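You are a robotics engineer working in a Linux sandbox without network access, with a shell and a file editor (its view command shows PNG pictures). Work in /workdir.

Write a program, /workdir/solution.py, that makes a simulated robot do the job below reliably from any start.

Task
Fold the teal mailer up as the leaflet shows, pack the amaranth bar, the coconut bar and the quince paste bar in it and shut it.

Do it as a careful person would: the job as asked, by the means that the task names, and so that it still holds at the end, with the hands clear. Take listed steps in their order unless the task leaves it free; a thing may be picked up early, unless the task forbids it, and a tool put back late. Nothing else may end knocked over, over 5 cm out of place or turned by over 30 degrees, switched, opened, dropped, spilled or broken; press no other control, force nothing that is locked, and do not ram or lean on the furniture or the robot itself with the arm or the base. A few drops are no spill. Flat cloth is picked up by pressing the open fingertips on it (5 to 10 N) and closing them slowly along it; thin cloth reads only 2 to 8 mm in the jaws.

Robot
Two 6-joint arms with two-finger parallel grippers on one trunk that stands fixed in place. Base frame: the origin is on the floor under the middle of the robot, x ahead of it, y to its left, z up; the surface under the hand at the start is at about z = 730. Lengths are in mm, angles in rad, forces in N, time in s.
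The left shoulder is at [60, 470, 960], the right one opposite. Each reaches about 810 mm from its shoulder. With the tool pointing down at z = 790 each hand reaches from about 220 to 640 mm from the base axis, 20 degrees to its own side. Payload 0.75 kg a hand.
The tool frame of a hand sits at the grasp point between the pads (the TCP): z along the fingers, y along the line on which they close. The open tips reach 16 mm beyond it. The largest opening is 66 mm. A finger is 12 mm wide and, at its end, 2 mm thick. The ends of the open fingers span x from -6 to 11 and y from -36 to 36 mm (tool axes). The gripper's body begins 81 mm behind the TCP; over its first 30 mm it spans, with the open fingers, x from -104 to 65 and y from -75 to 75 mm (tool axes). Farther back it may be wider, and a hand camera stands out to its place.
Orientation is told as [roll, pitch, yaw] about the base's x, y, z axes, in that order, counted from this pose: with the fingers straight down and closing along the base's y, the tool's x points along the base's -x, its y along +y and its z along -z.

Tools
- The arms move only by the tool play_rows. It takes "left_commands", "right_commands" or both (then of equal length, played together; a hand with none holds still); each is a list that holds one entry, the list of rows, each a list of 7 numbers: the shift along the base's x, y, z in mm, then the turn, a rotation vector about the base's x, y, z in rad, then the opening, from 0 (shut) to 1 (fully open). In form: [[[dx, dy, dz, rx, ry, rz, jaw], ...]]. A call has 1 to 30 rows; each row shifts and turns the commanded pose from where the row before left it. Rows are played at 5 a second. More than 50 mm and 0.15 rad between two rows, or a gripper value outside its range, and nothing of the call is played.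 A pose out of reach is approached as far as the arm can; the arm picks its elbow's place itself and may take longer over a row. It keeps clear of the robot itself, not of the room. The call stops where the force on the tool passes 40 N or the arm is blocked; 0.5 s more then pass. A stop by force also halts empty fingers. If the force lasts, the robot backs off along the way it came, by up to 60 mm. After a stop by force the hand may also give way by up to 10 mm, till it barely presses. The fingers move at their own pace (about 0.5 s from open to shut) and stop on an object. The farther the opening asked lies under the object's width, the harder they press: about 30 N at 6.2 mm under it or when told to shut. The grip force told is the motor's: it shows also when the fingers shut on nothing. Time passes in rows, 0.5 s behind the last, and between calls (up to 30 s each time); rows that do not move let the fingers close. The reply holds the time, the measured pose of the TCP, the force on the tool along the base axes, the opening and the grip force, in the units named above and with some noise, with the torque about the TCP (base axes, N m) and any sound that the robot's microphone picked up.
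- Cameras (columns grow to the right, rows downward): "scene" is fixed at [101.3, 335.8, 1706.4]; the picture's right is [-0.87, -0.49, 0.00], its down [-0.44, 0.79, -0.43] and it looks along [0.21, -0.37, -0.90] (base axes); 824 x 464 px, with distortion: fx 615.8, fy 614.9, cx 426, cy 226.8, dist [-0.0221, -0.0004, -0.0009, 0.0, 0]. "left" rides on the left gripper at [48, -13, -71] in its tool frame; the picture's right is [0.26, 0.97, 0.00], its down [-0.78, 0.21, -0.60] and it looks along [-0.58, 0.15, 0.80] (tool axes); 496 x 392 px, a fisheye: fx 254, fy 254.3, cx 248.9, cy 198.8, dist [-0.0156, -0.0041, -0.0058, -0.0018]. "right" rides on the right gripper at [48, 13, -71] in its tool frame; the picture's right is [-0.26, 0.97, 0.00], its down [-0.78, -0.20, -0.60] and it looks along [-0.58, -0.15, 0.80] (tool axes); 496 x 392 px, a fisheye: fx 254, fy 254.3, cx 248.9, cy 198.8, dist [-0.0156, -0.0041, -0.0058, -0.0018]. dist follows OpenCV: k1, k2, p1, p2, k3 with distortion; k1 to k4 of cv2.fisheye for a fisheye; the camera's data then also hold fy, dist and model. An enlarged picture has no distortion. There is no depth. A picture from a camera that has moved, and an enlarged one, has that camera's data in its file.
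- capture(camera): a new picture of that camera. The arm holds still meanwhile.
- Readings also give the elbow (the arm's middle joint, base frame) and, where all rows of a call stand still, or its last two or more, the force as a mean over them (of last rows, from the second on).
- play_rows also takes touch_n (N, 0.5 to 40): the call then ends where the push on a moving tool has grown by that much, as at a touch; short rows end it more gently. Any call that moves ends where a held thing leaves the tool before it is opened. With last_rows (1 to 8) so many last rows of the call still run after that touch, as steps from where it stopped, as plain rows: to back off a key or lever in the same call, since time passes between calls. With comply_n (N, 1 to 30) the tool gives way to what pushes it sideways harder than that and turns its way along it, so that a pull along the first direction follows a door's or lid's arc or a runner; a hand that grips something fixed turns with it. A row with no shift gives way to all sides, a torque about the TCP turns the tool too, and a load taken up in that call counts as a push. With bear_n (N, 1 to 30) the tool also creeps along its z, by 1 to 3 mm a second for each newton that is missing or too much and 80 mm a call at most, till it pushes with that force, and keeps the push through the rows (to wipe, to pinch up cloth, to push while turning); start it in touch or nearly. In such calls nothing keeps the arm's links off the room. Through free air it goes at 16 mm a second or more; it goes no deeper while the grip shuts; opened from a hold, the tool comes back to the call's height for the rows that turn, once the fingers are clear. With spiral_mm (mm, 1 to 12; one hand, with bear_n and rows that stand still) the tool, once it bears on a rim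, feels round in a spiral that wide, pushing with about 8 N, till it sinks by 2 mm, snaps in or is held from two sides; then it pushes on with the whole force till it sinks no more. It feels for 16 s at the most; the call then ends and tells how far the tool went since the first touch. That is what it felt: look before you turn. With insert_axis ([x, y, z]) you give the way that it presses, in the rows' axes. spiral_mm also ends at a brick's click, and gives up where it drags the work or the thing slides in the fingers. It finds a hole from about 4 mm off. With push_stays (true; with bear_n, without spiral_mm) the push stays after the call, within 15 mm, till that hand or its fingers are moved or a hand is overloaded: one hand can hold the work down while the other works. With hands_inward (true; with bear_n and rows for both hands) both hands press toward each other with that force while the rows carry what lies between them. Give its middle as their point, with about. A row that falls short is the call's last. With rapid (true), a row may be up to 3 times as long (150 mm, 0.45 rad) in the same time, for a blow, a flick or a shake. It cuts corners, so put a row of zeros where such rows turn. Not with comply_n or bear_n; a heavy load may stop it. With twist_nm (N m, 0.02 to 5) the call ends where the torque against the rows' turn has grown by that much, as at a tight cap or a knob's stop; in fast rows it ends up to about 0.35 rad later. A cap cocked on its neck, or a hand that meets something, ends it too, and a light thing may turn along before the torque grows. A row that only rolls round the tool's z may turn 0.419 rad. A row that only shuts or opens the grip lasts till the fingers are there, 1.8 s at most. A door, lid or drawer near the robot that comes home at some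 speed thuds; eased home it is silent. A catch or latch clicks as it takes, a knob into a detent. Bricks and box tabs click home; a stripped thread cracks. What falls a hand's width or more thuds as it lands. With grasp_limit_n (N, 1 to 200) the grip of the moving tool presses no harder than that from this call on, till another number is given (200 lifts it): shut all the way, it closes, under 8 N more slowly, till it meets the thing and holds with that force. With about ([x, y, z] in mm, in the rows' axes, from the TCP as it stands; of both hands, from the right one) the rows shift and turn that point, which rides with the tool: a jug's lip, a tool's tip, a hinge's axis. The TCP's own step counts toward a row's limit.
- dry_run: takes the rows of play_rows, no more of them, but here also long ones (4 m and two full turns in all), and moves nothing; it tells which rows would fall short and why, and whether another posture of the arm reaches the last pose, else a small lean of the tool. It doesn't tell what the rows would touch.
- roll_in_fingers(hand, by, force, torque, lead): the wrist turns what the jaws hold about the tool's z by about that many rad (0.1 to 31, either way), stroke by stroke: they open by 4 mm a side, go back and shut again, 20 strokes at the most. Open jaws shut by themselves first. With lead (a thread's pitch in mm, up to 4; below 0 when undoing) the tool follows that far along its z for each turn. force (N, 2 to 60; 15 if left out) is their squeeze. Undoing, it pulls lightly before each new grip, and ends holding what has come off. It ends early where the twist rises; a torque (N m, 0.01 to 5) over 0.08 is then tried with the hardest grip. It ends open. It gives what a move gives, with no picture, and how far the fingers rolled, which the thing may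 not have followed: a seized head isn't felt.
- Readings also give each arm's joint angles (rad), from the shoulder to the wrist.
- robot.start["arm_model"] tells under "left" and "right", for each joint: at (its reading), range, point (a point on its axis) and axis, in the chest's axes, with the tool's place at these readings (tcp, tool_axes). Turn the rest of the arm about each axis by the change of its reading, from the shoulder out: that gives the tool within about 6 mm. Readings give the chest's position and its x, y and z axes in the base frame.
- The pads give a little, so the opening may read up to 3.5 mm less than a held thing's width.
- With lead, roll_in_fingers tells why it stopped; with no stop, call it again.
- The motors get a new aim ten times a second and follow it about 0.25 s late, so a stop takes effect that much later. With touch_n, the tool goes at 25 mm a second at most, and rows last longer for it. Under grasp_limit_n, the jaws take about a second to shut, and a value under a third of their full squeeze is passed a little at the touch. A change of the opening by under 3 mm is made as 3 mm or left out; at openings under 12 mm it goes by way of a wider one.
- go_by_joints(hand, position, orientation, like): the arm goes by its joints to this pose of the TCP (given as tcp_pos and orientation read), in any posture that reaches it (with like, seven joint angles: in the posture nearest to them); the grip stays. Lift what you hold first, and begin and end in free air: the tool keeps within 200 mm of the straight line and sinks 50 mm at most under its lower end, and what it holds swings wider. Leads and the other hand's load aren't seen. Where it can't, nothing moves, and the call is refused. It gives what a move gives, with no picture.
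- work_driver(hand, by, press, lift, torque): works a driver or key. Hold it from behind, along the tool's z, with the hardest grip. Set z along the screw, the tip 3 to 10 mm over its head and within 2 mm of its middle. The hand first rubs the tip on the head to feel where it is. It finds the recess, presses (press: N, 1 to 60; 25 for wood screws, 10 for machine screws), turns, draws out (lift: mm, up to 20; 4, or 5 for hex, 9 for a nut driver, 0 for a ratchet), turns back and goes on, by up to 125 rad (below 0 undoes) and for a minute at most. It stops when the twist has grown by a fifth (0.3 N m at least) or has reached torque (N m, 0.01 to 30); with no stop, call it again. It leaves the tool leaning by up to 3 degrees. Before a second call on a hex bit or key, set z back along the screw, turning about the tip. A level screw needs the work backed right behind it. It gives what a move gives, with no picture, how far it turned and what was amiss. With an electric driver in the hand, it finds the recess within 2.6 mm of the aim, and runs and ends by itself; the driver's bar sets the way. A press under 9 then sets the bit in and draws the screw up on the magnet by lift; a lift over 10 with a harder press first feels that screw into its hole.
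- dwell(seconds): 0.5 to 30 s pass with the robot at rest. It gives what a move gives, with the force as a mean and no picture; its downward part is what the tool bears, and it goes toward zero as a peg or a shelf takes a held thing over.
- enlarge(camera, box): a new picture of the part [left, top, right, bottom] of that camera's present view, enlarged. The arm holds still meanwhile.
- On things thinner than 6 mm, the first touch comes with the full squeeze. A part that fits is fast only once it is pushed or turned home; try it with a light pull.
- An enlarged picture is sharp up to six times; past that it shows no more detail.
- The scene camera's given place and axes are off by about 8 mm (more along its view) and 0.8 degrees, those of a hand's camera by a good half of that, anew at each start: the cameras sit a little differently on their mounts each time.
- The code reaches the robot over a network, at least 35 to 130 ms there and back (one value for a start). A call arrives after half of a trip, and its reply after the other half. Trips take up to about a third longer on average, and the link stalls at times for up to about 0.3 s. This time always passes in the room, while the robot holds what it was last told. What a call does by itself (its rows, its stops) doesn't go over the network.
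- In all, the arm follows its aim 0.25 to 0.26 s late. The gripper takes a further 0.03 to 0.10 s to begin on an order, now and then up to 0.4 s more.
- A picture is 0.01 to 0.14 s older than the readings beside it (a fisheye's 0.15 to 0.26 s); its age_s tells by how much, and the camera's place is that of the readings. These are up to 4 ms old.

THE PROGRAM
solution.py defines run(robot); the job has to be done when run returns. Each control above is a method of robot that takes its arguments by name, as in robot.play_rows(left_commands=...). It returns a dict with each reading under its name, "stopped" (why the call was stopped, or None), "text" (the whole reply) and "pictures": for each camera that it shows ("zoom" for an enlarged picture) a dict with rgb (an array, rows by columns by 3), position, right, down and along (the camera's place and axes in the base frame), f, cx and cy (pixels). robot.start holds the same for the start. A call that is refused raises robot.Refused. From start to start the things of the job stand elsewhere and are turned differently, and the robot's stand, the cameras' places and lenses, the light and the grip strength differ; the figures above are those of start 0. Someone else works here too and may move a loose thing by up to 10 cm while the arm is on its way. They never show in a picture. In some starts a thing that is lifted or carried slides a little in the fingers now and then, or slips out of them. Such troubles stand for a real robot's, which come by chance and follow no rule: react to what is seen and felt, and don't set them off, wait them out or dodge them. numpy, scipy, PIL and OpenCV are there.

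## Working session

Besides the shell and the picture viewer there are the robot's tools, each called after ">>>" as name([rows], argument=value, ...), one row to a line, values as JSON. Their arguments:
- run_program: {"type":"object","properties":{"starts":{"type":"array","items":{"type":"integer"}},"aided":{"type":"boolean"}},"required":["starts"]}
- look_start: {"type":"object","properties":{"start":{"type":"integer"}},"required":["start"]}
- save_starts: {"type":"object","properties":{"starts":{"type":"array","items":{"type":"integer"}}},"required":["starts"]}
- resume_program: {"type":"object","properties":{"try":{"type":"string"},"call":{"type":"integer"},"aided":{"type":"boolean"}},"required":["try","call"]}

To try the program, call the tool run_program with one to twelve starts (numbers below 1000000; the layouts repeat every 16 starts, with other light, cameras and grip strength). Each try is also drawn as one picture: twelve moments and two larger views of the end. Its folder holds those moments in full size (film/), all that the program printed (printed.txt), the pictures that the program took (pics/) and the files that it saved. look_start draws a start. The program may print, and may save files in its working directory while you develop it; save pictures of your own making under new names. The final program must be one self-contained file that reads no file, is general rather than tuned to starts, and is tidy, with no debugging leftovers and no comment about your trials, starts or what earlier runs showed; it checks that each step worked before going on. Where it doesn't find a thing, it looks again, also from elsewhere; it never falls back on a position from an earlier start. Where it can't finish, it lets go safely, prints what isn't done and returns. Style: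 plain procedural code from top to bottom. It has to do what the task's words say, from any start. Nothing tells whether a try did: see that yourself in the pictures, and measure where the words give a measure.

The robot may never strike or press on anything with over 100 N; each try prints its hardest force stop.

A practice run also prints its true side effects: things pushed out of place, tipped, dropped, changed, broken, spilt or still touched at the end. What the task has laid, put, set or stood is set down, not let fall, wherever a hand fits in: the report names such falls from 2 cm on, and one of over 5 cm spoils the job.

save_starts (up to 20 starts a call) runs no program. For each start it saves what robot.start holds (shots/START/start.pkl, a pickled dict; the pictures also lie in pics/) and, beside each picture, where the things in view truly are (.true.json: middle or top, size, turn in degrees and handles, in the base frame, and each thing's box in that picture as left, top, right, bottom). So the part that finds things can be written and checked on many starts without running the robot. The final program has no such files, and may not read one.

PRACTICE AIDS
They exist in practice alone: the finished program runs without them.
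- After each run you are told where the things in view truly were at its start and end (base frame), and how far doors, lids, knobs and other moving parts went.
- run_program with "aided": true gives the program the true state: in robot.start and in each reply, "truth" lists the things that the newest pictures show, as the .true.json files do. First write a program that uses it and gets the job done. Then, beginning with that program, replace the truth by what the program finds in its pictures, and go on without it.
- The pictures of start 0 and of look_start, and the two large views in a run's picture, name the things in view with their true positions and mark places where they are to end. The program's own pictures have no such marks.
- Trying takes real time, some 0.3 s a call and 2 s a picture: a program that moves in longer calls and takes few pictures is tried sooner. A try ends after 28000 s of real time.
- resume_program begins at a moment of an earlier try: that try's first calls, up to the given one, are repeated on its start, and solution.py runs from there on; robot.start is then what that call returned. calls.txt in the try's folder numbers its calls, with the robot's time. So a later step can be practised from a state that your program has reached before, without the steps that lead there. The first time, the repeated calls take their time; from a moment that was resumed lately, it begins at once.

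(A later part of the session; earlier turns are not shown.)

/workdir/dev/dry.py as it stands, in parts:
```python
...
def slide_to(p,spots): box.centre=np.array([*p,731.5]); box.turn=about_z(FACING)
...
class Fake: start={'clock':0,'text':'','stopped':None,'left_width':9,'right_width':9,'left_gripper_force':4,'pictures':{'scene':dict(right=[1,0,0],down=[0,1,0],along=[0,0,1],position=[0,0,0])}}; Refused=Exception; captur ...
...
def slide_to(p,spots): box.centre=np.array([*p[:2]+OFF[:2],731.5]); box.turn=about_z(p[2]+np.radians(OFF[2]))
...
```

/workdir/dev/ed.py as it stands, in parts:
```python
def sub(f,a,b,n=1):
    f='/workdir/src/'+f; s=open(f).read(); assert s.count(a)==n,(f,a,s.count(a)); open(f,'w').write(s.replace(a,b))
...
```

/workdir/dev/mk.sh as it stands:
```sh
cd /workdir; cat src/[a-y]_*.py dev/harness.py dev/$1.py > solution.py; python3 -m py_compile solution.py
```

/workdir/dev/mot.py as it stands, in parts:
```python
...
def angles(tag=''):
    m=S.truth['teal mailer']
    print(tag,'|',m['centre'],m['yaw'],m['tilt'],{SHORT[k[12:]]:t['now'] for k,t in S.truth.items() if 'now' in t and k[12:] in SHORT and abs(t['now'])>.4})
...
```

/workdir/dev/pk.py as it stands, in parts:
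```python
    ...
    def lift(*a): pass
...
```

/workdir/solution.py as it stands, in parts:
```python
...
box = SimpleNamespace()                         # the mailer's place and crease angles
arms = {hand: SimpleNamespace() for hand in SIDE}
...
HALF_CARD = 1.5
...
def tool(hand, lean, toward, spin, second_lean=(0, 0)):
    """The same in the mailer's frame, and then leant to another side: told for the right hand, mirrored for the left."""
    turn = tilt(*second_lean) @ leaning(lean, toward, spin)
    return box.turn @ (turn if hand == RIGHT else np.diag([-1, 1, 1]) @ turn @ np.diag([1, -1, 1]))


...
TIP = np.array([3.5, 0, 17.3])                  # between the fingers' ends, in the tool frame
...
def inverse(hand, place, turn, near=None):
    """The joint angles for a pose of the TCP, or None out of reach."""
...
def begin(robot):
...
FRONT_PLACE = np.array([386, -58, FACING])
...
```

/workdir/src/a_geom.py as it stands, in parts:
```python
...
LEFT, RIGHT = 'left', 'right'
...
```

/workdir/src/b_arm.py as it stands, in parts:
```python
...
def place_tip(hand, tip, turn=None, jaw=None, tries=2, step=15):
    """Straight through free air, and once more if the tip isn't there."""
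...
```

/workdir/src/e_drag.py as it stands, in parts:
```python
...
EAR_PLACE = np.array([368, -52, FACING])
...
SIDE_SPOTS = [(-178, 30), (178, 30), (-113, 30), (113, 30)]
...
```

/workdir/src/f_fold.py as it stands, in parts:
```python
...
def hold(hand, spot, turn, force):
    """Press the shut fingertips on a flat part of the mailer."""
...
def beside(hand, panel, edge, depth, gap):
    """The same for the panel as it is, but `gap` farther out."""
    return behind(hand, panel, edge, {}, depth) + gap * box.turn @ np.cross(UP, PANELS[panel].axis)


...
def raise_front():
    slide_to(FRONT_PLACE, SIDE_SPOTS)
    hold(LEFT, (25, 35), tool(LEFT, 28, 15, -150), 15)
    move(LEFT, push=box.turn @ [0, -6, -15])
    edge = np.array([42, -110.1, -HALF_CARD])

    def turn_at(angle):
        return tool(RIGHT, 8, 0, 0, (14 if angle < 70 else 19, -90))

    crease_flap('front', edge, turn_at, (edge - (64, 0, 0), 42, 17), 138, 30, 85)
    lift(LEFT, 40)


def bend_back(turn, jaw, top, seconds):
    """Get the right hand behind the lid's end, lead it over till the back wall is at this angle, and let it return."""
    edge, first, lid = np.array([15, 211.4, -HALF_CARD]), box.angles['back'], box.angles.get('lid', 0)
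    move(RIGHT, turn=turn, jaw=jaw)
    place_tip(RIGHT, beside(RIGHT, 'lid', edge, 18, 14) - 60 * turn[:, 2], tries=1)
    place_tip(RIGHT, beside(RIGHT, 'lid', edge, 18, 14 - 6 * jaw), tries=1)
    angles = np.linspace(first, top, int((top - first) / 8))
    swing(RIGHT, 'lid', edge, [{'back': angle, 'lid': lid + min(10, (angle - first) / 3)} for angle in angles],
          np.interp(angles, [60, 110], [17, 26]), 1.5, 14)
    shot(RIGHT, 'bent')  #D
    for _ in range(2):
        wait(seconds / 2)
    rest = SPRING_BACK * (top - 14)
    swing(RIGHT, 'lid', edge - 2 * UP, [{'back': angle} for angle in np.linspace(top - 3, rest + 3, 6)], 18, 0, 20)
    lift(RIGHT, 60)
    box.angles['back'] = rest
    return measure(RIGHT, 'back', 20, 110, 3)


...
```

```bash
cd /workdir; cat src/i_bars.py src/j_pack.py src/k_main.py; cat dev/dry.py
```

```text
# ---------------------------------------------------------------- finding the bars

BAR_HEIGHT = 16.
# From where the left camera looks over the table: x, y, the hand's lean and the side to which it leans.
OUTLOOKS = [(440, 130, 0, 90), (440, 220, 0, 90), (520, 150, 25, 130), (320, 170, 0, 130), (450, 30, 22, 120), (300, 40, 0, 150)]
BARS = {'amaranth bar': SimpleNamespace(size=np.array([90., 36]), hues=(.55, 9), end_hue=.9),
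        'coconut bar': SimpleNamespace(size=np.array([90., 32]), hues=(-9, -.15), end_hue=-.45),
        'quince paste bar': SimpleNamespace(size=np.array([80., 36]), hues=(-.2, 9), end_hue=.35)}


def level_of(name):
    """How many bars lie under this one."""
    return 1 + level_of(world.set_on[name]) if name in world.set_on else 0


def rectangle(pose, size):
    return pose[:2] + np.array([(-.5, -.5), (.5, -.5), (.5, .5), (-.5, .5)]) * size @ about_z(pose[2])[:2, :2].T


def cells_under(polygons):
    cells = np.zeros(GRID.shape[:2], np.uint8)
    for polygon in polygons:
        cv2.fillPoly(cells, [np.round((polygon - GRID[0, 0])[:, ::-1] / GRID_STEP).astype(np.int32)], 1)
    return cells > 0


def bar_cells(name, pose, margin):
    return cells_under([rectangle(pose, BARS[name].size + margin)])


def footprint(size, yaw):
    """A rectangle's share of each cell, on a small grid round its middle."""
    cells = (np.stack(np.indices((41, 41)), -1) - 20) * GRID_STEP @ about_z(yaw)[:2, :2]
    return np.clip((np.divide(size, 2) - np.abs(cells)) / GRID_STEP + .5, 0, 1).prod(2).astype(np.float32)


def frame(outer, inner, yaw):
    """Weights that take the mean over a rectangle without its middle."""
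    weights = footprint(outer, yaw) - footprint(inner, yaw)
    return weights / weights.sum()


def summed(image, pattern):
    return cv2.filter2D(image.astype(np.float32), -1, pattern, borderType=cv2.BORDER_CONSTANT)


def fit_bar(picture, camera, colour, size, start):
    """Refine a bar's x, y, yaw and height over the table; gives them and the share of its outline that fits."""
    rim = np.array([(u, v, 0, 0, np.sign(v), 0) for v in (-.5, .5) for u in np.linspace(-.42, .42, 10)]
                   + [(u, v, 0, np.sign(u), 0, 0) for u in (-.5, .5) for v in np.linspace(-.35, .35, 6)]) * [*size, 1, 1, 1, 1]

    def outline(x):
        points, out = rim[:, :3] @ about_z(x[2]).T + [x[0], x[1], table_height() + x[3]], rim[:, 3:] @ about_z(x[2]).T
        points[:, 2] += BAR_HEIGHT * (((camera[0] - points) * out).sum(1) < 0)
        pixels = project(picture, points, camera)
        tangent = project(picture, points + np.cross(UP, out), camera) - pixels
        return pixels, np.column_stack([-tangent[:, 1], tangent[:, 0]]) / np.linalg.norm(tangent, axis=1)[:, None]

    def misses(x):
        return ((outline(x)[0] - targets) * outward).sum(1)[found] / scale

    distance = np.linalg.norm([*start[:2], table_height() + start[3]] - camera[0])
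    scale, pose = picture['f'] / distance, start
    for reach in (10, 5, 2.5):
        pixels, outward = outline(pose)
        ways = find_edges(colour, pixels, outward, np.full(len(rim), max(reach * scale, 2.5)))
        targets = pixels + outward * np.nan_to_num(ways)[:, None]
        found = ~np.isnan(ways) & (sample(picture['free'], (targets + 2 * outward)[None])[0] > distance)
        pose = least_squares(lambda x: np.r_[misses(x), (x - start) / [20, 20, .2, 3]], pose,
                             loss='cauchy', x_scale=[1, 1, .02, 2]).x
    return pose, (np.abs(misses(pose)) < .8 + 1 / scale).sum() / len(rim)


def laid_out(image, picture, camera, height):
    return from_above(np.where(picture['free'] < 9999, np.nan, image).astype(np.float32), picture, camera, height)


def bare_table(picture, camera):
    """Per cell: 1 where the picture shows the bare table or the mailer, 0 where something else, nan where nothing."""
    channels = np.array(picture['channels'])
    bright = np.log(channels.mean(0) + 30)
    even = cv2.morphologyEx(bright, cv2.MORPH_GRADIENT, np.ones((3, 3))) < .13
    grey = np.ptp(channels, axis=0) < .14 * (channels.max(0) + 25)
    return laid_out((even & grey) | (picture['teal'][1] > .2), picture, camera, table_height())


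def bar_in(picture, camera, name, expected):
    """A bar's x, y, yaw and height in a picture, and a mark for them: about 1.3 for a clear view, 0 if it is not seen.

    It is sought on the `expected` number of bars, on one and on none."""
    (_, green, blue), bar = picture['channels'], BARS[name]
    hue = (green - blue) / picture['warm'][0].clip(1)
    colour = [image * ((hue > bar.hues[0]) & (hue < bar.hues[1])) for image in picture['warm']]
    cluttered = np.nan_to_num(1 - bare_table(picture, camera), nan=.4)
    yaws, found = np.radians(np.arange(0, 180, 10)), [(None, 0)]
    for level in {expected, 1, 0}:
        amount, share, yellow = (np.nan_to_num(laid_out(image, picture, camera, table_height() + (level + .7) * BAR_HEIGHT))
                                 for image in (*colour, hue * colour[0]))
        scores = [summed(share.clip(0, .4), frame((86, 35), (62, 19), yaw) - frame((112, 57), (96, 43), yaw))
                  - .2 * summed(cluttered, frame((135, 85), (115, 65), yaw)) for yaw in yaws]
        best = np.max(scores, 0) * (np.linalg.norm(GRID - camera[0][:2], axis=2) < 380)
        for cell in map(tuple, np.argwhere((best > .08) & (best == cv2.dilate(best, np.ones((13, 13), np.uint8))))):
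            yaw = yaws[np.argmax([score[cell] for score in scores])]
            ends, label = frame((80, 22), (56, 22), yaw), frame((36, 12), (0, 0), yaw)
            end_hue = summed(yellow, ends)[cell] / max(summed(amount, ends)[cell], 1)
            if (bar is min(BARS.values(), key=lambda bar: abs(bar.end_hue - end_hue))
                    and summed(share, label)[cell] < .8 * summed(share, ends)[cell]):
                pose, fitting = fit_bar(picture, camera, colour, bar.size, np.array([*GRID[cell], yaw, level * BAR_HEIGHT]))
                if abs(pose[3] - level * BAR_HEIGHT) < 20:
                    found.append((pose, fitting + best[cell] - .1 * (level != expected)))
    pose, mark = max(found, key=lambda pair: pair[1])
    return pose, mark * (mark > .8)


def find_bars():
    """Look over the table till all bars that lie open are seen; gives their poses and the cells of bare table."""
    names, found, maps = [name for name in BARS if name not in [*world.packed, *world.set_on.values()]], {}, []
    for x, y, lean, side in OUTLOOKS:
        travel(LEFT, np.array([x, y, 990. - lean]), leaning(lean, side, side), 1)
        picture, camera = hand_view(LEFT)
        maps.append(bare_table(picture, camera))
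        for name in names:
            pose, mark = bar_in(picture, camera, name, level_of(name))
            if mark > found.get(name, (0, 0))[1]:
                found[name] = pose[:3], mark
        if len(maps) > 1 and all(found.get(name, (0, 0))[1] > 1 for name in names):
            break
    if not found:
        world.set_on.clear()
        raise Amiss(f'the {" and the ".join(names)} can not be seen')
    bars = {}
    for name in sorted(found, key=lambda name: -found[name][1]):        # of two that overlap, the clearer is on top
        if not any((bar_cells(name, found[name][0], -12) & bar_cells(other, bars[other], -12)).any() for other in bars):
            bars[name] = found[name][0]
    world.bar_points = np.array([(*point, table_height() + (level_of(name) + 1) * BAR_HEIGHT)
                                 for name, pose in bars.items() for point in GRID[bar_cells(name, pose, 0)][::5]])
    return bars, table_top(maps)


def table_top(maps):
    """The largest bare patch in these maps, with what lies on it."""
    bare = np.nansum(maps, 0) > .6 * np.isfinite(maps).sum(0)
    bare = cv2.morphologyEx(bare.astype(np.uint8), cv2.MORPH_OPEN, np.ones((7, 7), np.uint8))
    labels = cv2.connectedComponents(cv2.morphologyEx(bare, cv2.MORPH_CLOSE, np.ones((3, 3), np.uint8)))[1]
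    return labels == np.bincount(labels[labels > 0], minlength=1).argmax()


# ---------------------------------------------------------------- moving the bars

OPEN_BOX = {'front': 86, 'back': 90, 'lid': -42, 'tuck': 85, 'left wing': 95, 'right wing': 95,
            **latched(LEFT), **latched(RIGHT), **{name: 90 for name in PANELS if 'ear' in name}}
OPEN_BOX_POINTS = edge_points(OPEN_BOX)[0][::5] @ about_z(FACING).T + [*PACK_PLACE[:2], TABLE]
LEVEL_LEANS = (22, 32, 40)                      # how far the hand may lean to set a bar on the floor, on one bar, on two
PLATFORM_POINTS = np.array([(x, y, 833) for x in (130, 168) for y in range(-300, 401, 25)], float)
# Ways to take a bar, the plainest first: the hand's lean along it, its lean beside it, and how far it is askew.
GRIPS = sorted(product(range(0, 41, 8), range(-15, 11, 5), (0, 12, -12, 24, -24)), key=lambda grip: np.abs(grip) @ (1, 3, 2.5))
CARRY_HEIGHT = 79.                              # of the fingertips, for a bar to pass over the box's wall
GRIP_HEIGHT = 2.5                               # of the fingertips' lowest corner over a bar's underside


def work_zone():
    """The cells that the blank will cover on its way, and the fingers beside its left edge."""
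    stations = [(*box.centre[:2], FACING - off_place(TUCK_PLACE)[1]), TUCK_PLACE, FRONT_PLACE, EAR_PLACE]
    poses = np.vstack([np.linspace(start, end, 16) for start, end in zip(stations, stations[1:])])
    return cells_under([pose[:2] + panel.outline @ about_z(pose[2])[:2, :2].T for pose in poses for panel in PANELS.values()]
                       + [rectangle(SIDE_PLACES[LEFT] + (-35, 222, 0), (40, 40))])


def bar_turn(pose, lean, side_lean=0):
    """The hand across a bar, leant along it and beside it towards the shoulder."""
    home = np.degrees(np.arctan2(*(shoulder(LEFT)[:2] - pose[:2])[::-1]))
    along, across = (home + (np.degrees(pose[2]) + turn - home + 90) % 180 - 90 for turn in (0, 90))
    return tilt(side_lean, across) @ leaning(lean, along, along)


def grip_point(place, turn, level):
    """Where the fingertips are when they hold a bar whose middle is over this place."""
    foot = np.array([*place[:2], table_height() + level * BAR_HEIGHT + GRIP_HEIGHT])
    return foot + turn[:, 2] * [4, 4, 0] - toe(turn, .55) * UP


def can_take(pose, turn, obstacles, level=0):
    tip = grip_point(pose, turn, level)
    return (in_easy_reach(LEFT, tip, turn) and in_easy_reach(LEFT, tip - 90 * turn[:, 2], turn)
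            and is_clear(HAND_BODY + OPEN_FINGERS, tip, turn, np.vstack([obstacles, PLATFORM_POINTS])))


def packing_lean(pose):
    """The least lean at which a bar can be taken beside the open box and set down in it."""
    return next((lean for lean in range(14, 41, 2) if can_take(pose, bar_turn(pose, lean), OPEN_BOX_POINTS)), 99)


def free_places(name, bars, table, zone, limit, nearest=False):
    """Goals outside the zone from which a bar can be packed with no more than this lean, the snuggest or nearest first."""
    size, places = BARS[name].size, []
    barred = (zone | ~(table | bar_cells(name, bars[name], 24)) | (GRID[..., 0] < PLATFORM)
              | cells_under([rectangle(bars[other], BARS[other].size + (8, 30)) for other in bars if other != name]))
    for yaw in np.radians(np.arange(0, 180, 15)):
        free = summed(barred, footprint(size + 26, yaw)) < 1
        worth = (-np.linalg.norm(GRID - bars[name][:2], axis=2) if nearest
                 else summed(barred, footprint(size + 50, yaw)))
        places += [(worth[cell], *GRID[cell], yaw) for cell in zip(*np.nonzero(free))
                   if np.linalg.norm(GRID[cell] - shoulder(LEFT)[:2]) < 670]
    for _, *pose in sorted(places, reverse=True)[:1500]:
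        if packing_lean(np.array(pose)) <= limit:
            yield np.array(pose), None


def carrying_turns(name, pose, goal, level):
    """The least leant turns with which the hand can take a bar and set it down at the goal, or None.

    A far bar is taken askew; it lines up with the fingers as they shut."""
    obstacles = edge_points(box.angles)[0][::5] @ box.turn.T + box.centre
    for lean, side_lean, skew in GRIPS:
        askew = pose + (0, 0, np.radians(skew))
        turn = bar_turn(askew, lean, side_lean)
        if can_take(pose, turn, obstacles, level_of(name)):
            turned = about_z(heading(bar_turn(goal, 0)) - heading(bar_turn(askew, 0))) @ turn
            if can_take(goal, turned, obstacles, level):
                return turn, turned
    return None


def sight_bar(name, pose, turn):
    """Look at a bar from where the hand will come down on it; gives its exact pose and how many bars high it lies."""
    level = level_of(name)
    travel(LEFT, grip_point(pose, turn, level) - 90 * turn[:, 2], turn, 1)
    arms[LEFT].offset = np.zeros(3)
    seen, mark = bar_in(*hand_view(LEFT), name, level)
    saw_bar(name, seen, mark)  #D
    if not mark or np.linalg.norm(seen[:2] - pose[:2]) > 25 or abs(np.sin(seen[2] - pose[2])) > .3:
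        raise Amiss(f'the {name} is no longer where it was seen')
    if abs(seen[3] - level * BAR_HEIGHT) > .55 * BAR_HEIGHT:
        level = max(round(seen[3] / BAR_HEIGHT), 0)
        world.set_on.pop(name, None)
    arms[LEFT].offset = np.clip(level * BAR_HEIGHT - seen[3], -5, 5) * UP
    return np.array([*seen[:2], pose[2] + np.arctan(np.tan(seen[2] - pose[2]))]), level


def take_bar(name, pose, turn):
    """Grip a bar by its long sides, on a stack well above the bar under it; gives how many bar heights higher that is."""
    (seen, level), width = sight_bar(name, pose, turn), BARS[name].size[1]
    turn, higher = about_z(seen[2] - pose[2]) @ turn, .28 if level else 0
    tip = grip_point(seen, turn, level + higher)
    place_tip(LEFT, tip - 30 * turn[:, 2], turn, (width + 26) / OPENING, tries=1)
    place_tip(LEFT, tip)
    world.carried, world.taken_at = name, (tip, turn)
    squeeze(width)
    bar_shot(name, 'gripped')  #D
    check_load()
    world.set_on.pop(name, None)
    return higher


def squeeze(width):
    for _ in range(3):
        set_jaw(LEFT, (width - 5) / OPENING, grasp_limit_n=8)
        if world.reply['left_width'] < width:
            break


def holds_bar():
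    return world.reply['left_gripper_force'] > 1.2


def check_load():
    if not holds_bar():
        raise Amiss(f'the {world.carried} is not in the fingers')


def let_go_bar():
    set_jaw(LEFT, (BARS[world.carried].size[1] + 8) / OPENING)
    world.carried = None


def set_down(tip):
    """Lower the carried bar till it stands, open the fingers a little and leave."""
    place_tip(LEFT, tip + 7 * UP, tries=1, step=10)
    check_load()
    touch_down(LEFT, tip + UP, .5)
    bar_shot(world.carried, 'down')  #D
    name = world.carried  #D
    let_go_bar()
    draw_back(LEFT, 90, 12)
    bar_shot(name, 'left')  #D


def move_bar(name, bars, goals):
    """Carry a bar to the first goal that can be reached: a pose, and the bar that lies there or None."""
    for goal, under in goals:
        level = level_of(under) + 1 if under else 0
        turns = carrying_turns(name, bars[name], goal, level)
        if turns:
            break
    else:
        raise Amiss(f'there is no handy place for the {name}')
    if under:
        goal, below = sight_bar(under, goal, turns[1])
        level = below + 1
    higher = take_bar(name, bars[name], turns[0])
    tip, height = grip_point(goal, turns[1], level + higher), 16 + BAR_HEIGHT * (1 + max(map(level_of, BARS)))
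    lift(LEFT, height, 12)
    move(LEFT, tip + (height - level * BAR_HEIGHT) * UP, turn=turns[1], step=16)
    set_down(tip)
    if under:
        world.set_on[name] = under


def stands_out(name, under):
    """Whether a bar's ends can be told by their colour from a bar under it."""
    return not BARS[name].hues[0] < BARS[under].end_hue < BARS[name].hues[1]


def clear_work_zone():
    """Set the bars that are in the blank's way aside: on the table where there is room, else on another bar."""
    zone = work_zone()
    for _ in range(2 * len(BARS)):
        bars, table = find_bars()
        in_way = [name for name in bars if (zone & bar_cells(name, bars[name], 10)).any()]
        if not in_way:
            return stand_aside(LEFT)
        name = max(in_way, key=lambda name: bars[name][0])
        move_bar(name, bars, chain(free_places(name, bars, table, zone, LEVEL_LEANS[0]),
                                   [(bars[other], other) for other in bars if other not in in_way and stands_out(name, other)],
                                   free_places(name, bars, table, zone, LEVEL_LEANS[-1])))
    raise Amiss('bars are still in the way')


def take_next_bar(limit):
    """Take the bar that lies handiest; if it needs more lean than this, first bring it nearer.

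    Gives the hand's lean and how much higher than usual it grips."""
    for _ in range(3):
        bars, table = find_bars()
        name = min(bars, key=lambda name: packing_lean(bars[name]))
        lean = packing_lean(bars[name])
        if lean <= limit:
            return lean, take_bar(name, bars[name], bar_turn(bars[name], lean))
        zone = cells_under([rectangle(np.append(box.centre[:2], 0), (420, 260))])
        move_bar(name, bars, free_places(name, bars, table, zone, 18, nearest=True))
    raise Amiss('no bar lies handy')


def look_into_box():
    """Measure the open box from over it; a bar that is newly seen in it counts as packed."""
    travel(LEFT, at(-30, -22, 105), tool(LEFT, 18, 0, 0), 1)
    picture = look(LEFT)
    for name in [name for name in BARS if name not in world.packed]:
        pose, mark = bar_in(picture, hand_camera(LEFT), name, len(world.packed))
        if mark: saw_bar(name, pose, mark)  #D
        if mark and (np.abs(in_box(np.append(pose[:2], 0))[:2]) < (50, 40)).all():
            world.packed.append(name)


def pack_bar(level):
    """Set one more bar in the middle of the box, on the `level` bars that are there."""
    beside_box = at(-150, -22, 120), tool(LEFT, 18, 0, 0), 1
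    travel(LEFT, *beside_box)
    look_into_box()
    offset = arms[LEFT].offset
    travel(LEFT, *beside_box)
    if len(world.packed) > level:
        return
    lean, higher = take_next_bar(LEVEL_LEANS[level])
    name, turn, arms[LEFT].offset = world.carried, tool(LEFT, lean, 0, 0), offset
    lift(LEFT, table_height() + CARRY_HEIGHT - tip_pose(LEFT)[0][2], 14)
    move(LEFT, at(-150, -22, CARRY_HEIGHT), at(-20, -18, CARRY_HEIGHT), turn=turn, step=16)
    tip = grip_point(at(0, -2, 0), turn, level + higher) + 2 * HALF_CARD * UP
    place_tip(LEFT, tip - (box.centre[2] + 66 - tip[2]) * turn[:, 2] / -turn[2, 2] * [.4, .4, 1], tries=1)
    set_down(tip)
    look_into_box()
    if name not in world.packed:
        note('NOT SEEN IN BOX')  #D
        world.packed.append(name)
    travel(LEFT, *beside_box)


# ---------------------------------------------------------------- the job

STEPS = [('find the mailer', survey),
         ('make room on the table', clear_work_zone),
         ('crease the tuck flap', crease_tuck),
         ('lift the lid off the table', lift_back),
         ('raise the front', raise_front),
         ('raise the back', raise_back),
         ('fold the right back ear', fold_ear, RIGHT, 'back'),
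         ('fold the right front ear', fold_ear, RIGHT, 'front'),
         ('fold the left back ear', fold_ear, LEFT, 'back'),
         ('fold the left front ear', fold_ear, LEFT, 'front'),
         ('set the back upright', straighten_back, LEFT),
         ('raise the left side', raise_side, LEFT),
         ('roll the left side over', roll_side, LEFT),
         ('lean the lid clear of the right side', lean_lid),
         ('raise the right side', raise_side, RIGHT),
         ('roll the right side over', roll_side, RIGHT),
         ('fold the right wing', fold_wing, RIGHT),
         ('fold the left wing', fold_wing, LEFT),
         ('open the lid wide', open_lid),
         ('pack the first bar', pack_bar, 0),
         ('pack the second bar', pack_bar, 1),
         ('pack the third bar', pack_bar, 2),
         ('shut the lid', shut_lid)]


def clear_hands():
    """Let go of everything, a bar where it was taken, and bring both hands out of the way."""
    for hand in SIDE:
        resync(hand)
    if world.carried and holds_bar():
        tip, turn = world.taken_at
        move(LEFT, np.array([*tip_pose(LEFT)[0][:2], table_height() + CARRY_HEIGHT]))
        move(LEFT, np.array([*tip[:2], table_height() + CARRY_HEIGHT]), turn=turn, step=16)
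        set_down(tip)
    elif world.carried:
        let_go_bar()
    if world.holder:
        set_jaw(world.holder, .4)
        world.holder = None
    for hand in SIDE:
        if tip_pose(hand)[0][2] < table_height() + 150:
            draw_back(hand, 100)
        if np.linalg.norm(in_box(tip_pose(hand)[0])[:2]) < 200 and box.angles.get('back', 0) > 45:
            stand_by(hand)
    stand_aside()


def attempt(goal, step, *details):
    """Do a step; if something is amiss, clear the hands, find the mailer anew and try again."""
    for again in range(5):
        try:
            if again:
                clear_hands()
                find_again(130, 30, doubts())
            step(*details)
            return True
        except (Amiss, world.robot.Refused) as trouble:
            print(f'{goal}: {trouble}')
            amiss(goal, trouble)  #D
    return False


def run(robot):
    begin(robot)
    for done, step in enumerate(STEPS):
        if not attempt(*step):
            attempt('let go', clear_hands)
            print('Not done:', '; '.join(goal for goal, *_ in STEPS[done:]))
            return
# offline walk through solution.py: reach, joint ranges and clearances (panels as in box.angles)
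import os,sys,io,re
_d='/tmp/dry_start'+os.environ.get('S','15'); os.makedirs(_d,exist_ok=True); os.chdir(_d)
exec(open('/workdir/solution.py').read())
_s=open('/workdir/dev/pl.py').read(); _g={'np':np,'SIDE':SIDE}
exec(_s[_s.index('def boxes'):_s.index('def _pp')],_g); exec(_s[_s.index('def hand_pts'):_s.index('def tcp')],_g)
_s=open('/workdir/dev/pl2.py').read(); _g.update(PANELS=PANELS,inside=inside,panel_frames=panel_frames); exec(_s[_s.index('def _pp():'):_s.index('def T(')],_g)
ROWS=[]; _row=row_to
def row_to(hand,joints,jaw,push):
    ROWS.append((hand,joints,jaw)); return _row(hand,joints,jaw,push)
def read_joints(h): return arms[h].joints
def read_pose(h): return forward(h,arms[h].joints)
def learn_leads(h): pass
def resync(h): pass
def play(rows,**o):
    P,L=_g['cloud'](box.angles); P=P@box.turn.T+box.centre
    for h in rows:
        R=[r for r in ROWS if r[0]==h]; b=f=(99,''); hh=fl=pl=99
        for _,q,jaw in R:
            tip,T=tip_pose(h,q); p=tip-T@TIP; Q=(P-p)@T; d=_g['body_d'](h,Q)-1.5; i,j=np.unravel_index(d.argmin(),d.shape)
            b=min(b,(round(d.min()),_g['BN'][j]+'/'+_g['NAMES'][L[i]])); d=np.minimum(_g['fing_d'](Q,jaw*66,1),_g['fing_d'](Q,jaw*66,-1))-1.5
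            f=min(f,(round(d.min()),_g['NAMES'][L[d.argmin()]])); H=_g['hand_pts'](h,jaw*66)@T.T+p; fl=min(fl,round(H[:-48,2].min()-730)); pl=min(pl,round(np.maximum(H[:,0]-182,H[:,2]-836).min()))
            o2=OTHER[h]; t2,T2=tip_pose(o2,arms[o2].joints); Q=(H-(t2-T2@TIP))@T2; w=arms[o2].jaw*66
            hh=min(hh,round(min(_g['body_d'](o2,Q).min(),_g['fing_d'](Q,w,1).min(),_g['fing_d'](Q,w,-1).min())))
        if not R: continue
        q=np.array([r[1] for r in R]); S=traceback.extract_stack(); who=f'L{S[1].lineno} '+'>'.join(fr.name for fr in S[2:-1] if fr.name not in('travel_both','<listcomp>'))
        OUT.setdefault((CUR,h,who),[]).append((b,f,hh,fl,pl,q[:,4].min(),q[:,1].max(),np.abs(q[:,[3,5]]).max()))
    ROWS.clear(); return True
def look(*a,**k): return True
def look_into_box(): travel(LEFT, at(-30, -22, 105), tool(LEFT, 18, 0, 0), 1)
def bar_in(*a): return None,0
def saw_bar(*a): pass
def hand_camera(h): pass
_prise=prise
def prise(hand,creases,*a):
    _prise(hand,creases,*a); box.angles[creases[-1]]=13
def wait(s): pass
def note(*a): pass
def sb(*a): pass
def bar_shot(*a): pass
def checkpoint(n): pass
def shot(h,tag,keys=None):
    if tag=='pinch': world.clicks+=1
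    if tag=='plunge': box.angles.update({h+' outer':90,h+' top':90,h+' inner':70})
def set_jaw(h,j,**k):
    arms[h].jaw=j
    if h==LEFT and world.holder!=h and j==0: pass
    elif j==0: world.reply[h+'_width']=2.5
def slide_to(p,spots): box.centre=np.array([*p,731.5]); box.turn=about_z(FACING)
def survey(): pass
def clear_work_zone(): pass
BARPOSE={'amaranth bar':np.array([480,130,1.5]),'coconut bar':np.array([440,200,0.]),'quince paste bar':np.array([610,130,2.4])}
def find_bars():
    travel(LEFT, np.array([440, 220, 990.]), leaning(0, 0, 90), 1); return {k:v for k,v in BARPOSE.items() if k not in world.packed},None
def sight_bar(name,pose,turn): travel(LEFT, grip_point(pose, turn, level_of(name)) - 90 * turn[:, 2], turn, 1); return pose,0
def command_outright(h,q): arms[h].joints=arms[h].aim=q; arms[h].command=forward(h,q); anchor(h)
class Fake: start={'clock':0,'text':'','stopped':None,'left_width':9,'right_width':9,'left_gripper_force':4,'pictures':{'scene':dict(right=[1,0,0],down=[0,1,0],along=[0,0,1],position=[0,0,0])}}; Refused=Exception; capture=lambda *a,**k:0
P0={k:globals()[k] for k in ('TUCK_PLACE','FRONT_PLACE','LID_PLACE','PACK_PLACE')}
OUT={}; _print=builtins.print
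def lies_at(p,near,sq): return np.linalg.norm(p[:2]+OFF[:2]-box.centre[:2])<1
def off_place(p): return np.append(p[:2]+OFF[:2]-box.centre[:2],0),p[2]+np.radians(OFF[2])-heading(box.turn)
def slide_to(p,spots): box.centre=np.array([*p[:2]+OFF[:2],731.5]); box.turn=about_z(p[2]+np.radians(OFF[2]))
for OFF in map(np.array,[(0,0,0)]+([] if '-1' in sys.argv else [(10,-8,4),(10,8,-4),(-10,8,4),(-10,-8,-4)])):
    begin(Fake())
    for i,(goal,step,*a) in list(enumerate(STEPS))[2:]:
        CUR=(i,goal); ROWS.clear()
        try: step(*a)
        except Amiss as e:
            _print('!!',i,goal,OFF,e,[f.name+':'+str(f.lineno) for f in traceback.extract_tb(e.__traceback__)][1:3]); break
only=[int(x) for x in sys.argv[1:] if x.isdigit()]
for (cur,h,who),v in sorted(OUT.items(),key=lambda kv:kv[0][0]):
    b,f=min(x[0] for x in v),min(x[1] for x in v); hh,fl,pl,q5=(min(x[k] for x in v) for k in (2,3,4,5)); q2,q46=(max(x[k] for x in v) for k in (6,7))
    bad=b[0]<8 or hh<12 or pl<8 or fl<20 or q5<.25 or q46>2.75 or (f[0]<5 and any(w in who for w in('travel','lift','stand','draw')))
    if cur[0] in only or (bad and not only): _print(cur[0],h[0],who,'body',b,'fing',f,'hand',hh,'low',fl,'plat',pl,'q2 %.2f q5 %.2f q46 %.1f'%(q2,q5,q46))
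```

```bash
cd /workdir; sed -n '/^def raise_back/,$p' /tmp/src_063/f_fold.py; sh dev/mk.sh g1; S=17 python3 dev/dry.py 5
```

```text
def raise_back():
    slide_to(FRONT_PLACE, SIDE_SPOTS)
    lift(LEFT, 50)
    hold(LEFT, (125, -10), tool(LEFT, 40, 0, 0), 14)
    turn, edge, top = tool(RIGHT, 41, 0, 0, (8, 90)), np.array([15, 211.4, -HALF_CARD]), 146
    travel(RIGHT, at(110, 60, 190), turn, 1)
    travel(RIGHT, beside(RIGHT, 'lid', edge, 18, 8) - 70 * turn[:, 2], turn)
    look(RIGHT)
    for _ in range(3):
        first, lid = box.angles['back'], box.angles.get('lid', 0)
        place_tip(RIGHT, beside(RIGHT, 'lid', edge, 18, 8), tries=1)
        angles = np.linspace(first, top, int((top - first) / 8))
        swing(RIGHT, 'lid', edge, [{'back': angle, 'lid': lid + min(10, (angle - first) / 3)} for angle in angles],
              np.interp(angles, [25, 70], [16, 26]), 1.5, 14)
        shot(RIGHT, 'bent')  #D
        wait(20)
        wait(20)
        swing(RIGHT, 'lid', edge - 2 * UP, [{'back': angle} for angle in np.linspace(top - 3, 80, 6)], 20, 0, 20)
        lift(RIGHT, 60)
        box.angles.update(back=84, lid=9)
        if measure(RIGHT, 'back', 20, 110, 3) > 72:
            stand_aside(RIGHT)
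            lift(LEFT, 90)
            return
        top += 5
    raise Amiss('the back wall does not stay up')
!! 5 raise the back [10 -8  4] a place is out of the right arm's reach ['raise_back:1182', 'bend_back:1158']
5 l L1175 lift>move body (65, 'rail/tuck') fing (56, 'floor') hand 41 low 99 plat 99 q2 1.00 q5 0.90 q46 1.8
5 l L1176 hold>travel body (73, 'housing/tuck') fing (62, 'left front ear') hand 45 low 99 plat 90 q2 0.94 q5 0.54 q46 2.0
5 l L1176 hold>place_tip>move body (44, 'cube/left inner') fing (4, 'left outer') hand 80 low 38 plat 91 q2 0.72 q5 0.47 q46 2.2
5 l L1176 hold>touch_down body (36, 'cube/left inner') fing (0, 'left outer') hand 75 low 34 plat 94 q2 0.74 q5 0.46 q46 2.2
5 r L1178 travel body (99, '') fing (32, 'front') hand 80 low 99 plat 60 q2 0.46 q5 0.68 q46 1.5
5 r L1179 travel body (85, 'rail/tuck') fing (12, 'tuck') hand 99 low 99 plat 99 q2 1.09 q5 1.04 q46 1.5
5 r L1182 bend_back>move body (85, 'rail/tuck') fing (20, 'tuck') hand 99 low 99 plat 99 q2 1.09 q5 1.10 q46 1.4
5 r L1182 bend_back>place_tip>move body (12, 'rail/tuck') fing (9, 'tuck') hand 99 low 86 plat 99 q2 1.16 q5 1.01 q46 1.4
5 r L1182 bend_back>swing body (12, 'rail/tuck') fing (-9, 'tuck') hand 99 low 87 plat 99 q2 1.11 q5 0.76 q46 1.5
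5 r L1182 bend_back>lift>move body (61, 'rail/tuck') fing (23, 'tuck') hand 99 low 99 plat 99 q2 0.82 q5 0.98 q46 1.4
5 r L1184 bend_back>move body (62, 'cube/tuck') fing (9, 'tuck') hand 99 low 99 plat 99 q2 0.75 q5 1.02 q46 1.4
5 r L1184 bend_back>place_tip>move body (20, 'rail/tuck') fing (0, 'tuck') hand 99 low 99 plat 99 q2 1.07 q5 1.04 q46 1.4
5 r L1184 bend_back>swing body (19, 'rail/tuck') fing (-12, 'tuck') hand 99 low 89 plat 56 q2 1.00 q5 0.59 q46 2.0
5 r L1184 bend_back>lift>move body (50, 'rail/tuck') fing (40, 'tuck') hand 99 low 99 plat 99 q2 0.61 q5 0.89 q46 1.5
5 r L1185 stand_aside body (85, 'cube/tuck') fing (31, 'tuck') hand 99 low 99 plat 99 q2 0.51 q5 0.99 q46 1.2
5 l L1186 lift>move body (37, 'rail/left wing') fing (18, 'left outer') hand 99 low 52 plat 95 q2 0.70 q5 0.46 q46 2.1
```

```bash
cd /workdir; python3 - <<'E'
exec(open('/workdir/dev/ed.py').read())
sub('f_fold.py',"""    place_tip(RIGHT, beside(RIGHT, 'lid', edge, 18, 14) - 60 * turn[:, 2], tries=1)
    place_tip(RIGHT, beside(RIGHT, 'lid', edge, 18, 14 - 6 * jaw), tries=1)
""","""    start = beside(RIGHT, 'lid', edge, 18, 15 - 7 * jaw)
    place_tip(RIGHT, start - 65 * turn[:, 2], tries=1)
    place_tip(RIGHT, start, tries=1)
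""",1)
E
cat dev/ed.py; sh dev/mk.sh g1; S=17 python3 dev/dry.py | cut -c1-200
```

```text
def sub(f,a,b,n=1):
    f='/workdir/src/'+f; s=open(f).read(); assert s.count(a)==n,(f,a,s.count(a)); open(f,'w').write(s.replace(a,b))
def between(f,a,b,new):
    f='/workdir/src/'+f; s=open(f).read(); i=s.index(a); j=s.index(b,i) if b else len(s); open(f,'w').write(s[:i]+new+s[j:])
!! 5 raise the back [10 -8  4] a place is out of the right arm's reach ['raise_back:1183', 'bend_back:1159']
4 r L1149 crease_flap>prise>prise>toe_to_edge>place_tip>move body (85, 'cube/front') fing (8, 'front') hand 43 low 83 plat 7 q2 0.71 q5 0.56 q46 0.4
4 r L1149 crease_flap>prise>prise>toe_to_edge>touch_down body (78, 'cube/front') fing (6, 'front') hand 43 low 75 plat 5 q2 0.73 q5 0.55 q46 0.3
4 r L1149 crease_flap>prise>prise>toe_to_edge body (76, 'cube/front') fing (-2, 'front') hand 39 low 75 plat 5 q2 0.74 q5 0.55 q46 0.4
4 r L1149 crease_flap>toe_to_edge>place_tip>move body (77, 'cube/right front ear') fing (7, 'front') hand 66 low 83 plat 5 q2 0.57 q5 0.43 q46 0.4
4 r L1149 crease_flap>toe_to_edge>touch_down body (70, 'cube/right front ear') fing (8, 'front') hand 65 low 75 plat 5 q2 0.59 q5 0.41 q46 0.4
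4 r L1149 crease_flap>toe_to_edge body (68, 'cube/right front ear') fing (2, 'front') hand 59 low 75 plat 5 q2 0.60 q5 0.41 q46 0.4
6 r L1252 move body (5, 'housing/tuck') fing (-6, 'right back ear') hand 81 low 34 plat 61 q2 0.65 q5 0.30 q46 2.6
7 r L1251 place_tip>move body (42, 'rail/right inner') fing (6, 'right front ear') hand 99 low 36 plat 7 q2 0.50 q5 0.55 q46 2.4
7 r L1252 move body (6, 'housing/tuck') fing (-5, 'right front ear') hand 79 low 37 plat 24 q2 0.53 q5 0.41 q46 2.3
8 l L1252 move body (5, 'housing/tuck') fing (-5, 'left back ear') hand 81 low 34 plat 61 q2 0.76 q5 0.14 q46 2.8
8 l L1255 move body (11, 'housing/tuck') fing (19, 'left wing') hand 87 low 56 plat 63 q2 0.70 q5 0.15 q46 2.7
8 l L1256 draw_back>move body (51, 'cube/left front ear') fing (37, 'left back ear') hand 99 low 68 plat 65 q2 0.59 q5 0.24 q46 2.7
9 l L1251 place_tip>move body (42, 'rail/left inner') fing (6, 'left front ear') hand 99 low 36 plat 7 q2 0.59 q5 0.41 q46 2.5
9 l L1252 move body (6, 'housing/tuck') fing (-5, 'left front ear') hand 79 low 37 plat 24 q2 0.67 q5 0.27 q46 2.4
11 l L1307 move body (74, 'rail/left wing') fing (7, 'left inner') hand 99 low 69 plat 5 q2 0.55 q5 0.30 q46 2.8
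11 l L1309 swing body (13, 'cube/tuck') fing (-2, 'left inner') hand 47 low 69 plat 6 q2 0.67 q5 0.31 q46 2.8
12 l L1370 wall_stands>travel body (79, 'rail/tuck') fing (22, 'left inner') hand 99 low 99 plat 84 q2 0.38 q5 0.54 q46 2.8
12 l L1371 roll_in>place_tip>move body (41, 'rail/left inner') fing (39, 'left inner') hand 99 low 96 plat 24 q2 0.50 q5 0.39 q46 2.9
12 l L1371 roll_in body (28, 'cube/tuck') fing (-6, 'left inner') hand 40 low 99 plat 13 q2 0.87 q5 0.41 q46 2.8
12 l L1383 wall_stands>travel body (56, 'rail/tuck') fing (55, 'tuck') hand 99 low 99 plat 84 q2 0.52 q5 0.54 q46 2.8
12 l L1392 stand_by>travel body (99, '') fing (96, 'left wing') hand 99 low 99 plat 64 q2 0.33 q5 0.54 q46 2.8
14 r L1307 move body (72, 'rail/right wing') fing (7, 'right inner') hand 99 low 69 plat 7 q2 0.52 q5 0.29 q46 2.8
14 r L1309 swing body (12, 'cube/tuck') fing (-2, 'right inner') hand 47 low 69 plat 8 q2 0.64 q5 0.29 q46 2.8
15 r L1370 wall_stands>travel body (78, 'rail/tuck') fing (21, 'right inner') hand 99 low 99 plat 84 q2 0.34 q5 0.53 q46 2.8
15 r L1371 roll_in>place_tip>move body (41, 'rail/right inner') fing (39, 'right inner') hand 99 low 96 plat 24 q2 0.46 q5 0.38 q46 2.9
15 r L1371 roll_in body (27, 'cube/tuck') fing (-6, 'right inner') hand 40 low 99 plat 15 q2 0.86 q5 0.40 q46 2.8
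15 r L1383 wall_stands>travel body (54, 'rail/tuck') fing (53, 'tuck') hand 99 low 99 plat 84 q2 0.49 q5 0.53 q46 2.8
16 r L1443  body (4, 'cube/right wing') fing (-5, 'right wing') hand 99 low 68 plat 53 q2 1.01 q5 0.56 q46 2.7
17 r L1429 hold_front>grip_front>place_tip>move body (2, 'rail/right wing') fing (8, 'right top') hand 99 low 65 plat 43 q2 0.65 q5 0.31 q46 1.7
17 r L1429 hold_front>move body (2, 'rail/right wing') fing (-1, 'front') hand 99 low 65 plat 45 q2 0.65 q5 0.31 q46 1.7
17 l L1443  body (4, 'cube/left wing') fing (-4, 'left wing') hand 99 low 68 plat 54 q2 0.96 q5 0.74 q46 2.5
18 l L1469 draw_back>move body (73, 'cube/lid') fing (-2, 'left wing') hand 99 low 99 plat 83 q2 0.53 q5 0.89 q46 2.5
22 r L1516  body (4, 'rail/tuck') fing (-12, 'tuck') hand 34 low 77 plat 19 q2 0.83 q5 0.60 q46 1.1
22 r L1518 move body (4, 'rail/tuck') fing (-1, 'tuck') hand 44 low 77 plat 19 q2 0.66 q5 0.60 q46 1.0
22 r L1522 move body (4, 'rail/tuck') fing (-1, 'tuck') hand 44 low 77 plat 19 q2 0.66 q5 0.60 q46 1.0
22 r L1523 lift>move body (9, 'rail/tuck') fing (-11, 'tuck') hand 47 low 83 plat 19 q2 0.64 q5 0.61 q46 1.0
22 r L1524 draw_back>move body (45, 'rail/tuck') fing (-8, 'tuck') hand 72 low 99 plat 23 q2 0.55 q5 0.67 q46 0.9
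```

```bash
cd /workdir; sed -n 1155,1161p solution.py; cat > /tmp/q.py <<'E'
import sys,os
sys.argv=['x','-1','99']
os.environ['S']='17'
src=open('/workdir/dev/dry.py').read().split('for OFF in map')[0]
exec(src)
OFF=np.array([10,-8,4]); begin(Fake()); CUR=(0,'')
slide_to(FRONT_PLACE,0); box.angles.update(back=26,tuck=74,front=85)
turn = tool(RIGHT, 41, 0, 0, (8, 90)); arms[RIGHT].turn=turn; arms[RIGHT].jaw=1
edge=np.array([15, 211.4, -HALF_CARD])
for back in (17,22,26,32):
  box.angles['back']=back
  for d in (0,30,50,65,70):
    p=beside(RIGHT,'lid',edge,18,8)-d*turn[:,2]
    q=inverse(RIGHT,p-turn@TIP,turn)
    _print(back,d,p.round(),None if q is None else q.round(2).tolist())
E
python3 /tmp/q.py
```

```text
    edge, first, lid = np.array([15, 211.4, -HALF_CARD]), box.angles['back'], box.angles.get('lid', 0)
    move(RIGHT, turn=turn, jaw=jaw)
    start = beside(RIGHT, 'lid', edge, 18, 15 - 7 * jaw)
    place_tip(RIGHT, start - 65 * turn[:, 2], tries=1)
    place_tip(RIGHT, start, tries=1)
    angles = np.linspace(first, top, int((top - first) / 8))
    swing(RIGHT, 'lid', edge, [{'back': angle, 'lid': lid + min(10, (angle - first) / 3)} for angle in angles],
17 0 [574. -65. 767.] None
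17 30 [578. -84. 789.] [0.42, 1.32, 0.34, 0.73, 1.38, -1.27]
17 50 [582. -97. 804.] [0.4, 1.25, 0.42, 0.73, 1.38, -1.3]
17 65 [ 584. -107.  815.] [0.38, 1.21, 0.46, 0.73, 1.39, -1.31]
17 70 [ 585. -110.  819.] [0.38, 1.2, 0.47, 0.73, 1.4, -1.31]
22 0 [569. -65. 780.] [0.46, 1.33, 0.33, 0.73, 1.35, -1.25]
22 30 [574. -85. 803.] [0.43, 1.23, 0.47, 0.73, 1.35, -1.3]
22 50 [577. -97. 817.] [0.4, 1.18, 0.52, 0.73, 1.36, -1.31]
22 65 [ 579. -107.  829.] [0.39, 1.15, 0.54, 0.73, 1.38, -1.32]
22 70 [ 580. -110.  832.] [0.38, 1.14, 0.55, 0.73, 1.38, -1.32]
26 0 [565. -65. 790.] [0.46, 1.25, 0.47, 0.73, 1.31, -1.28]
26 30 [570. -85. 813.] [0.43, 1.17, 0.55, 0.74, 1.33, -1.31]
26 50 [573. -98. 828.] [0.41, 1.13, 0.59, 0.74, 1.35, -1.32]
26 65 [ 575. -107.  839.] [0.39, 1.1, 0.6, 0.73, 1.37, -1.33]
26 70 [ 576. -111.  843.] [0.38, 1.09, 0.61, 0.73, 1.37, -1.33]
32 0 [557. -66. 805.] [0.47, 1.15, 0.61, 0.74, 1.27, -1.31]
32 30 [562. -85. 827.] [0.43, 1.09, 0.66, 0.74, 1.3, -1.33]
32 50 [565. -98. 842.] [0.41, 1.05, 0.69, 0.74, 1.33, -1.34]
32 65 [ 567. -108.  854.] [0.39, 1.03, 0.7, 0.74, 1.35, -1.34]
32 70 [ 568. -111.  857.] [0.39, 1.02, 0.7, 0.74, 1.36, -1.34]
```

```bash
cd /workdir; python3 - <<'E'
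exec(open('/workdir/dev/ed.py').read())
sub('f_fold.py',"""    slide_to(FRONT_PLACE, SIDE_SPOTS)
    lift(LEFT, 50)
    hold(LEFT, (125, -10), tool(LEFT, 40, 0, 0), 14)
""","""    slide_to(EAR_PLACE, SIDE_SPOTS)
    hold(LEFT, (125, -10), tool(LEFT, 40, 0, 0), 14)
""",1)
sub('f_fold.py',"""42, 17), 138, 30, 85)
    lift(LEFT, 40)
""","""42, 17), 138, 30, 85)
    lift(LEFT, 90)
""",1)
E
sh dev/mk.sh g1; S=17 python3 dev/dry.py 5| cut -c1-200
```

```text
5 l L1176 hold>travel body (63, 'housing/tuck') fing (65, 'left front ear') hand 45 low 99 plat 72 q2 0.93 q5 0.52 q46 2.1
5 l L1176 hold>place_tip>move body (44, 'cube/left inner') fing (4, 'left outer') hand 79 low 38 plat 73 q2 0.69 q5 0.46 q46 2.3
5 l L1176 hold>touch_down body (36, 'cube/left inner') fing (0, 'left outer') hand 74 low 34 plat 76 q2 0.71 q5 0.45 q46 2.3
5 r L1178 travel body (99, '') fing (31, 'front') hand 81 low 99 plat 60 q2 0.42 q5 0.68 q46 1.5
5 r L1179 travel body (85, 'rail/tuck') fing (12, 'tuck') hand 99 low 99 plat 99 q2 0.99 q5 1.00 q46 1.5
5 r L1182 bend_back>move body (85, 'rail/tuck') fing (20, 'tuck') hand 99 low 99 plat 99 q2 0.99 q5 1.06 q46 1.5
5 r L1182 bend_back>place_tip>move body (12, 'rail/tuck') fing (8, 'tuck') hand 99 low 86 plat 99 q2 1.13 q5 0.96 q46 1.5
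5 r L1182 bend_back>swing body (12, 'rail/tuck') fing (-9, 'tuck') hand 99 low 87 plat 99 q2 1.09 q5 0.73 q46 1.5
5 r L1182 bend_back>lift>move body (61, 'rail/tuck') fing (23, 'tuck') hand 99 low 99 plat 99 q2 0.81 q5 0.94 q46 1.4
5 r L1184 bend_back>move body (62, 'cube/tuck') fing (9, 'tuck') hand 99 low 99 plat 99 q2 0.74 q5 0.98 q46 1.4
5 r L1184 bend_back>place_tip>move body (20, 'rail/tuck') fing (1, 'tuck') hand 99 low 99 plat 99 q2 1.06 q5 1.00 q46 1.5
5 r L1184 bend_back>swing body (19, 'rail/tuck') fing (-12, 'tuck') hand 99 low 89 plat 38 q2 1.02 q5 0.56 q46 2.1
5 r L1184 bend_back>lift>move body (50, 'rail/tuck') fing (40, 'tuck') hand 99 low 99 plat 99 q2 0.60 q5 0.86 q46 1.5
5 r L1185 stand_aside body (85, 'cube/tuck') fing (30, 'tuck') hand 99 low 99 plat 99 q2 0.50 q5 0.95 q46 1.3
5 l L1186 lift>move body (37, 'rail/left wing') fing (18, 'left outer') hand 99 low 52 plat 77 q2 0.66 q5 0.45 q46 2.2
```

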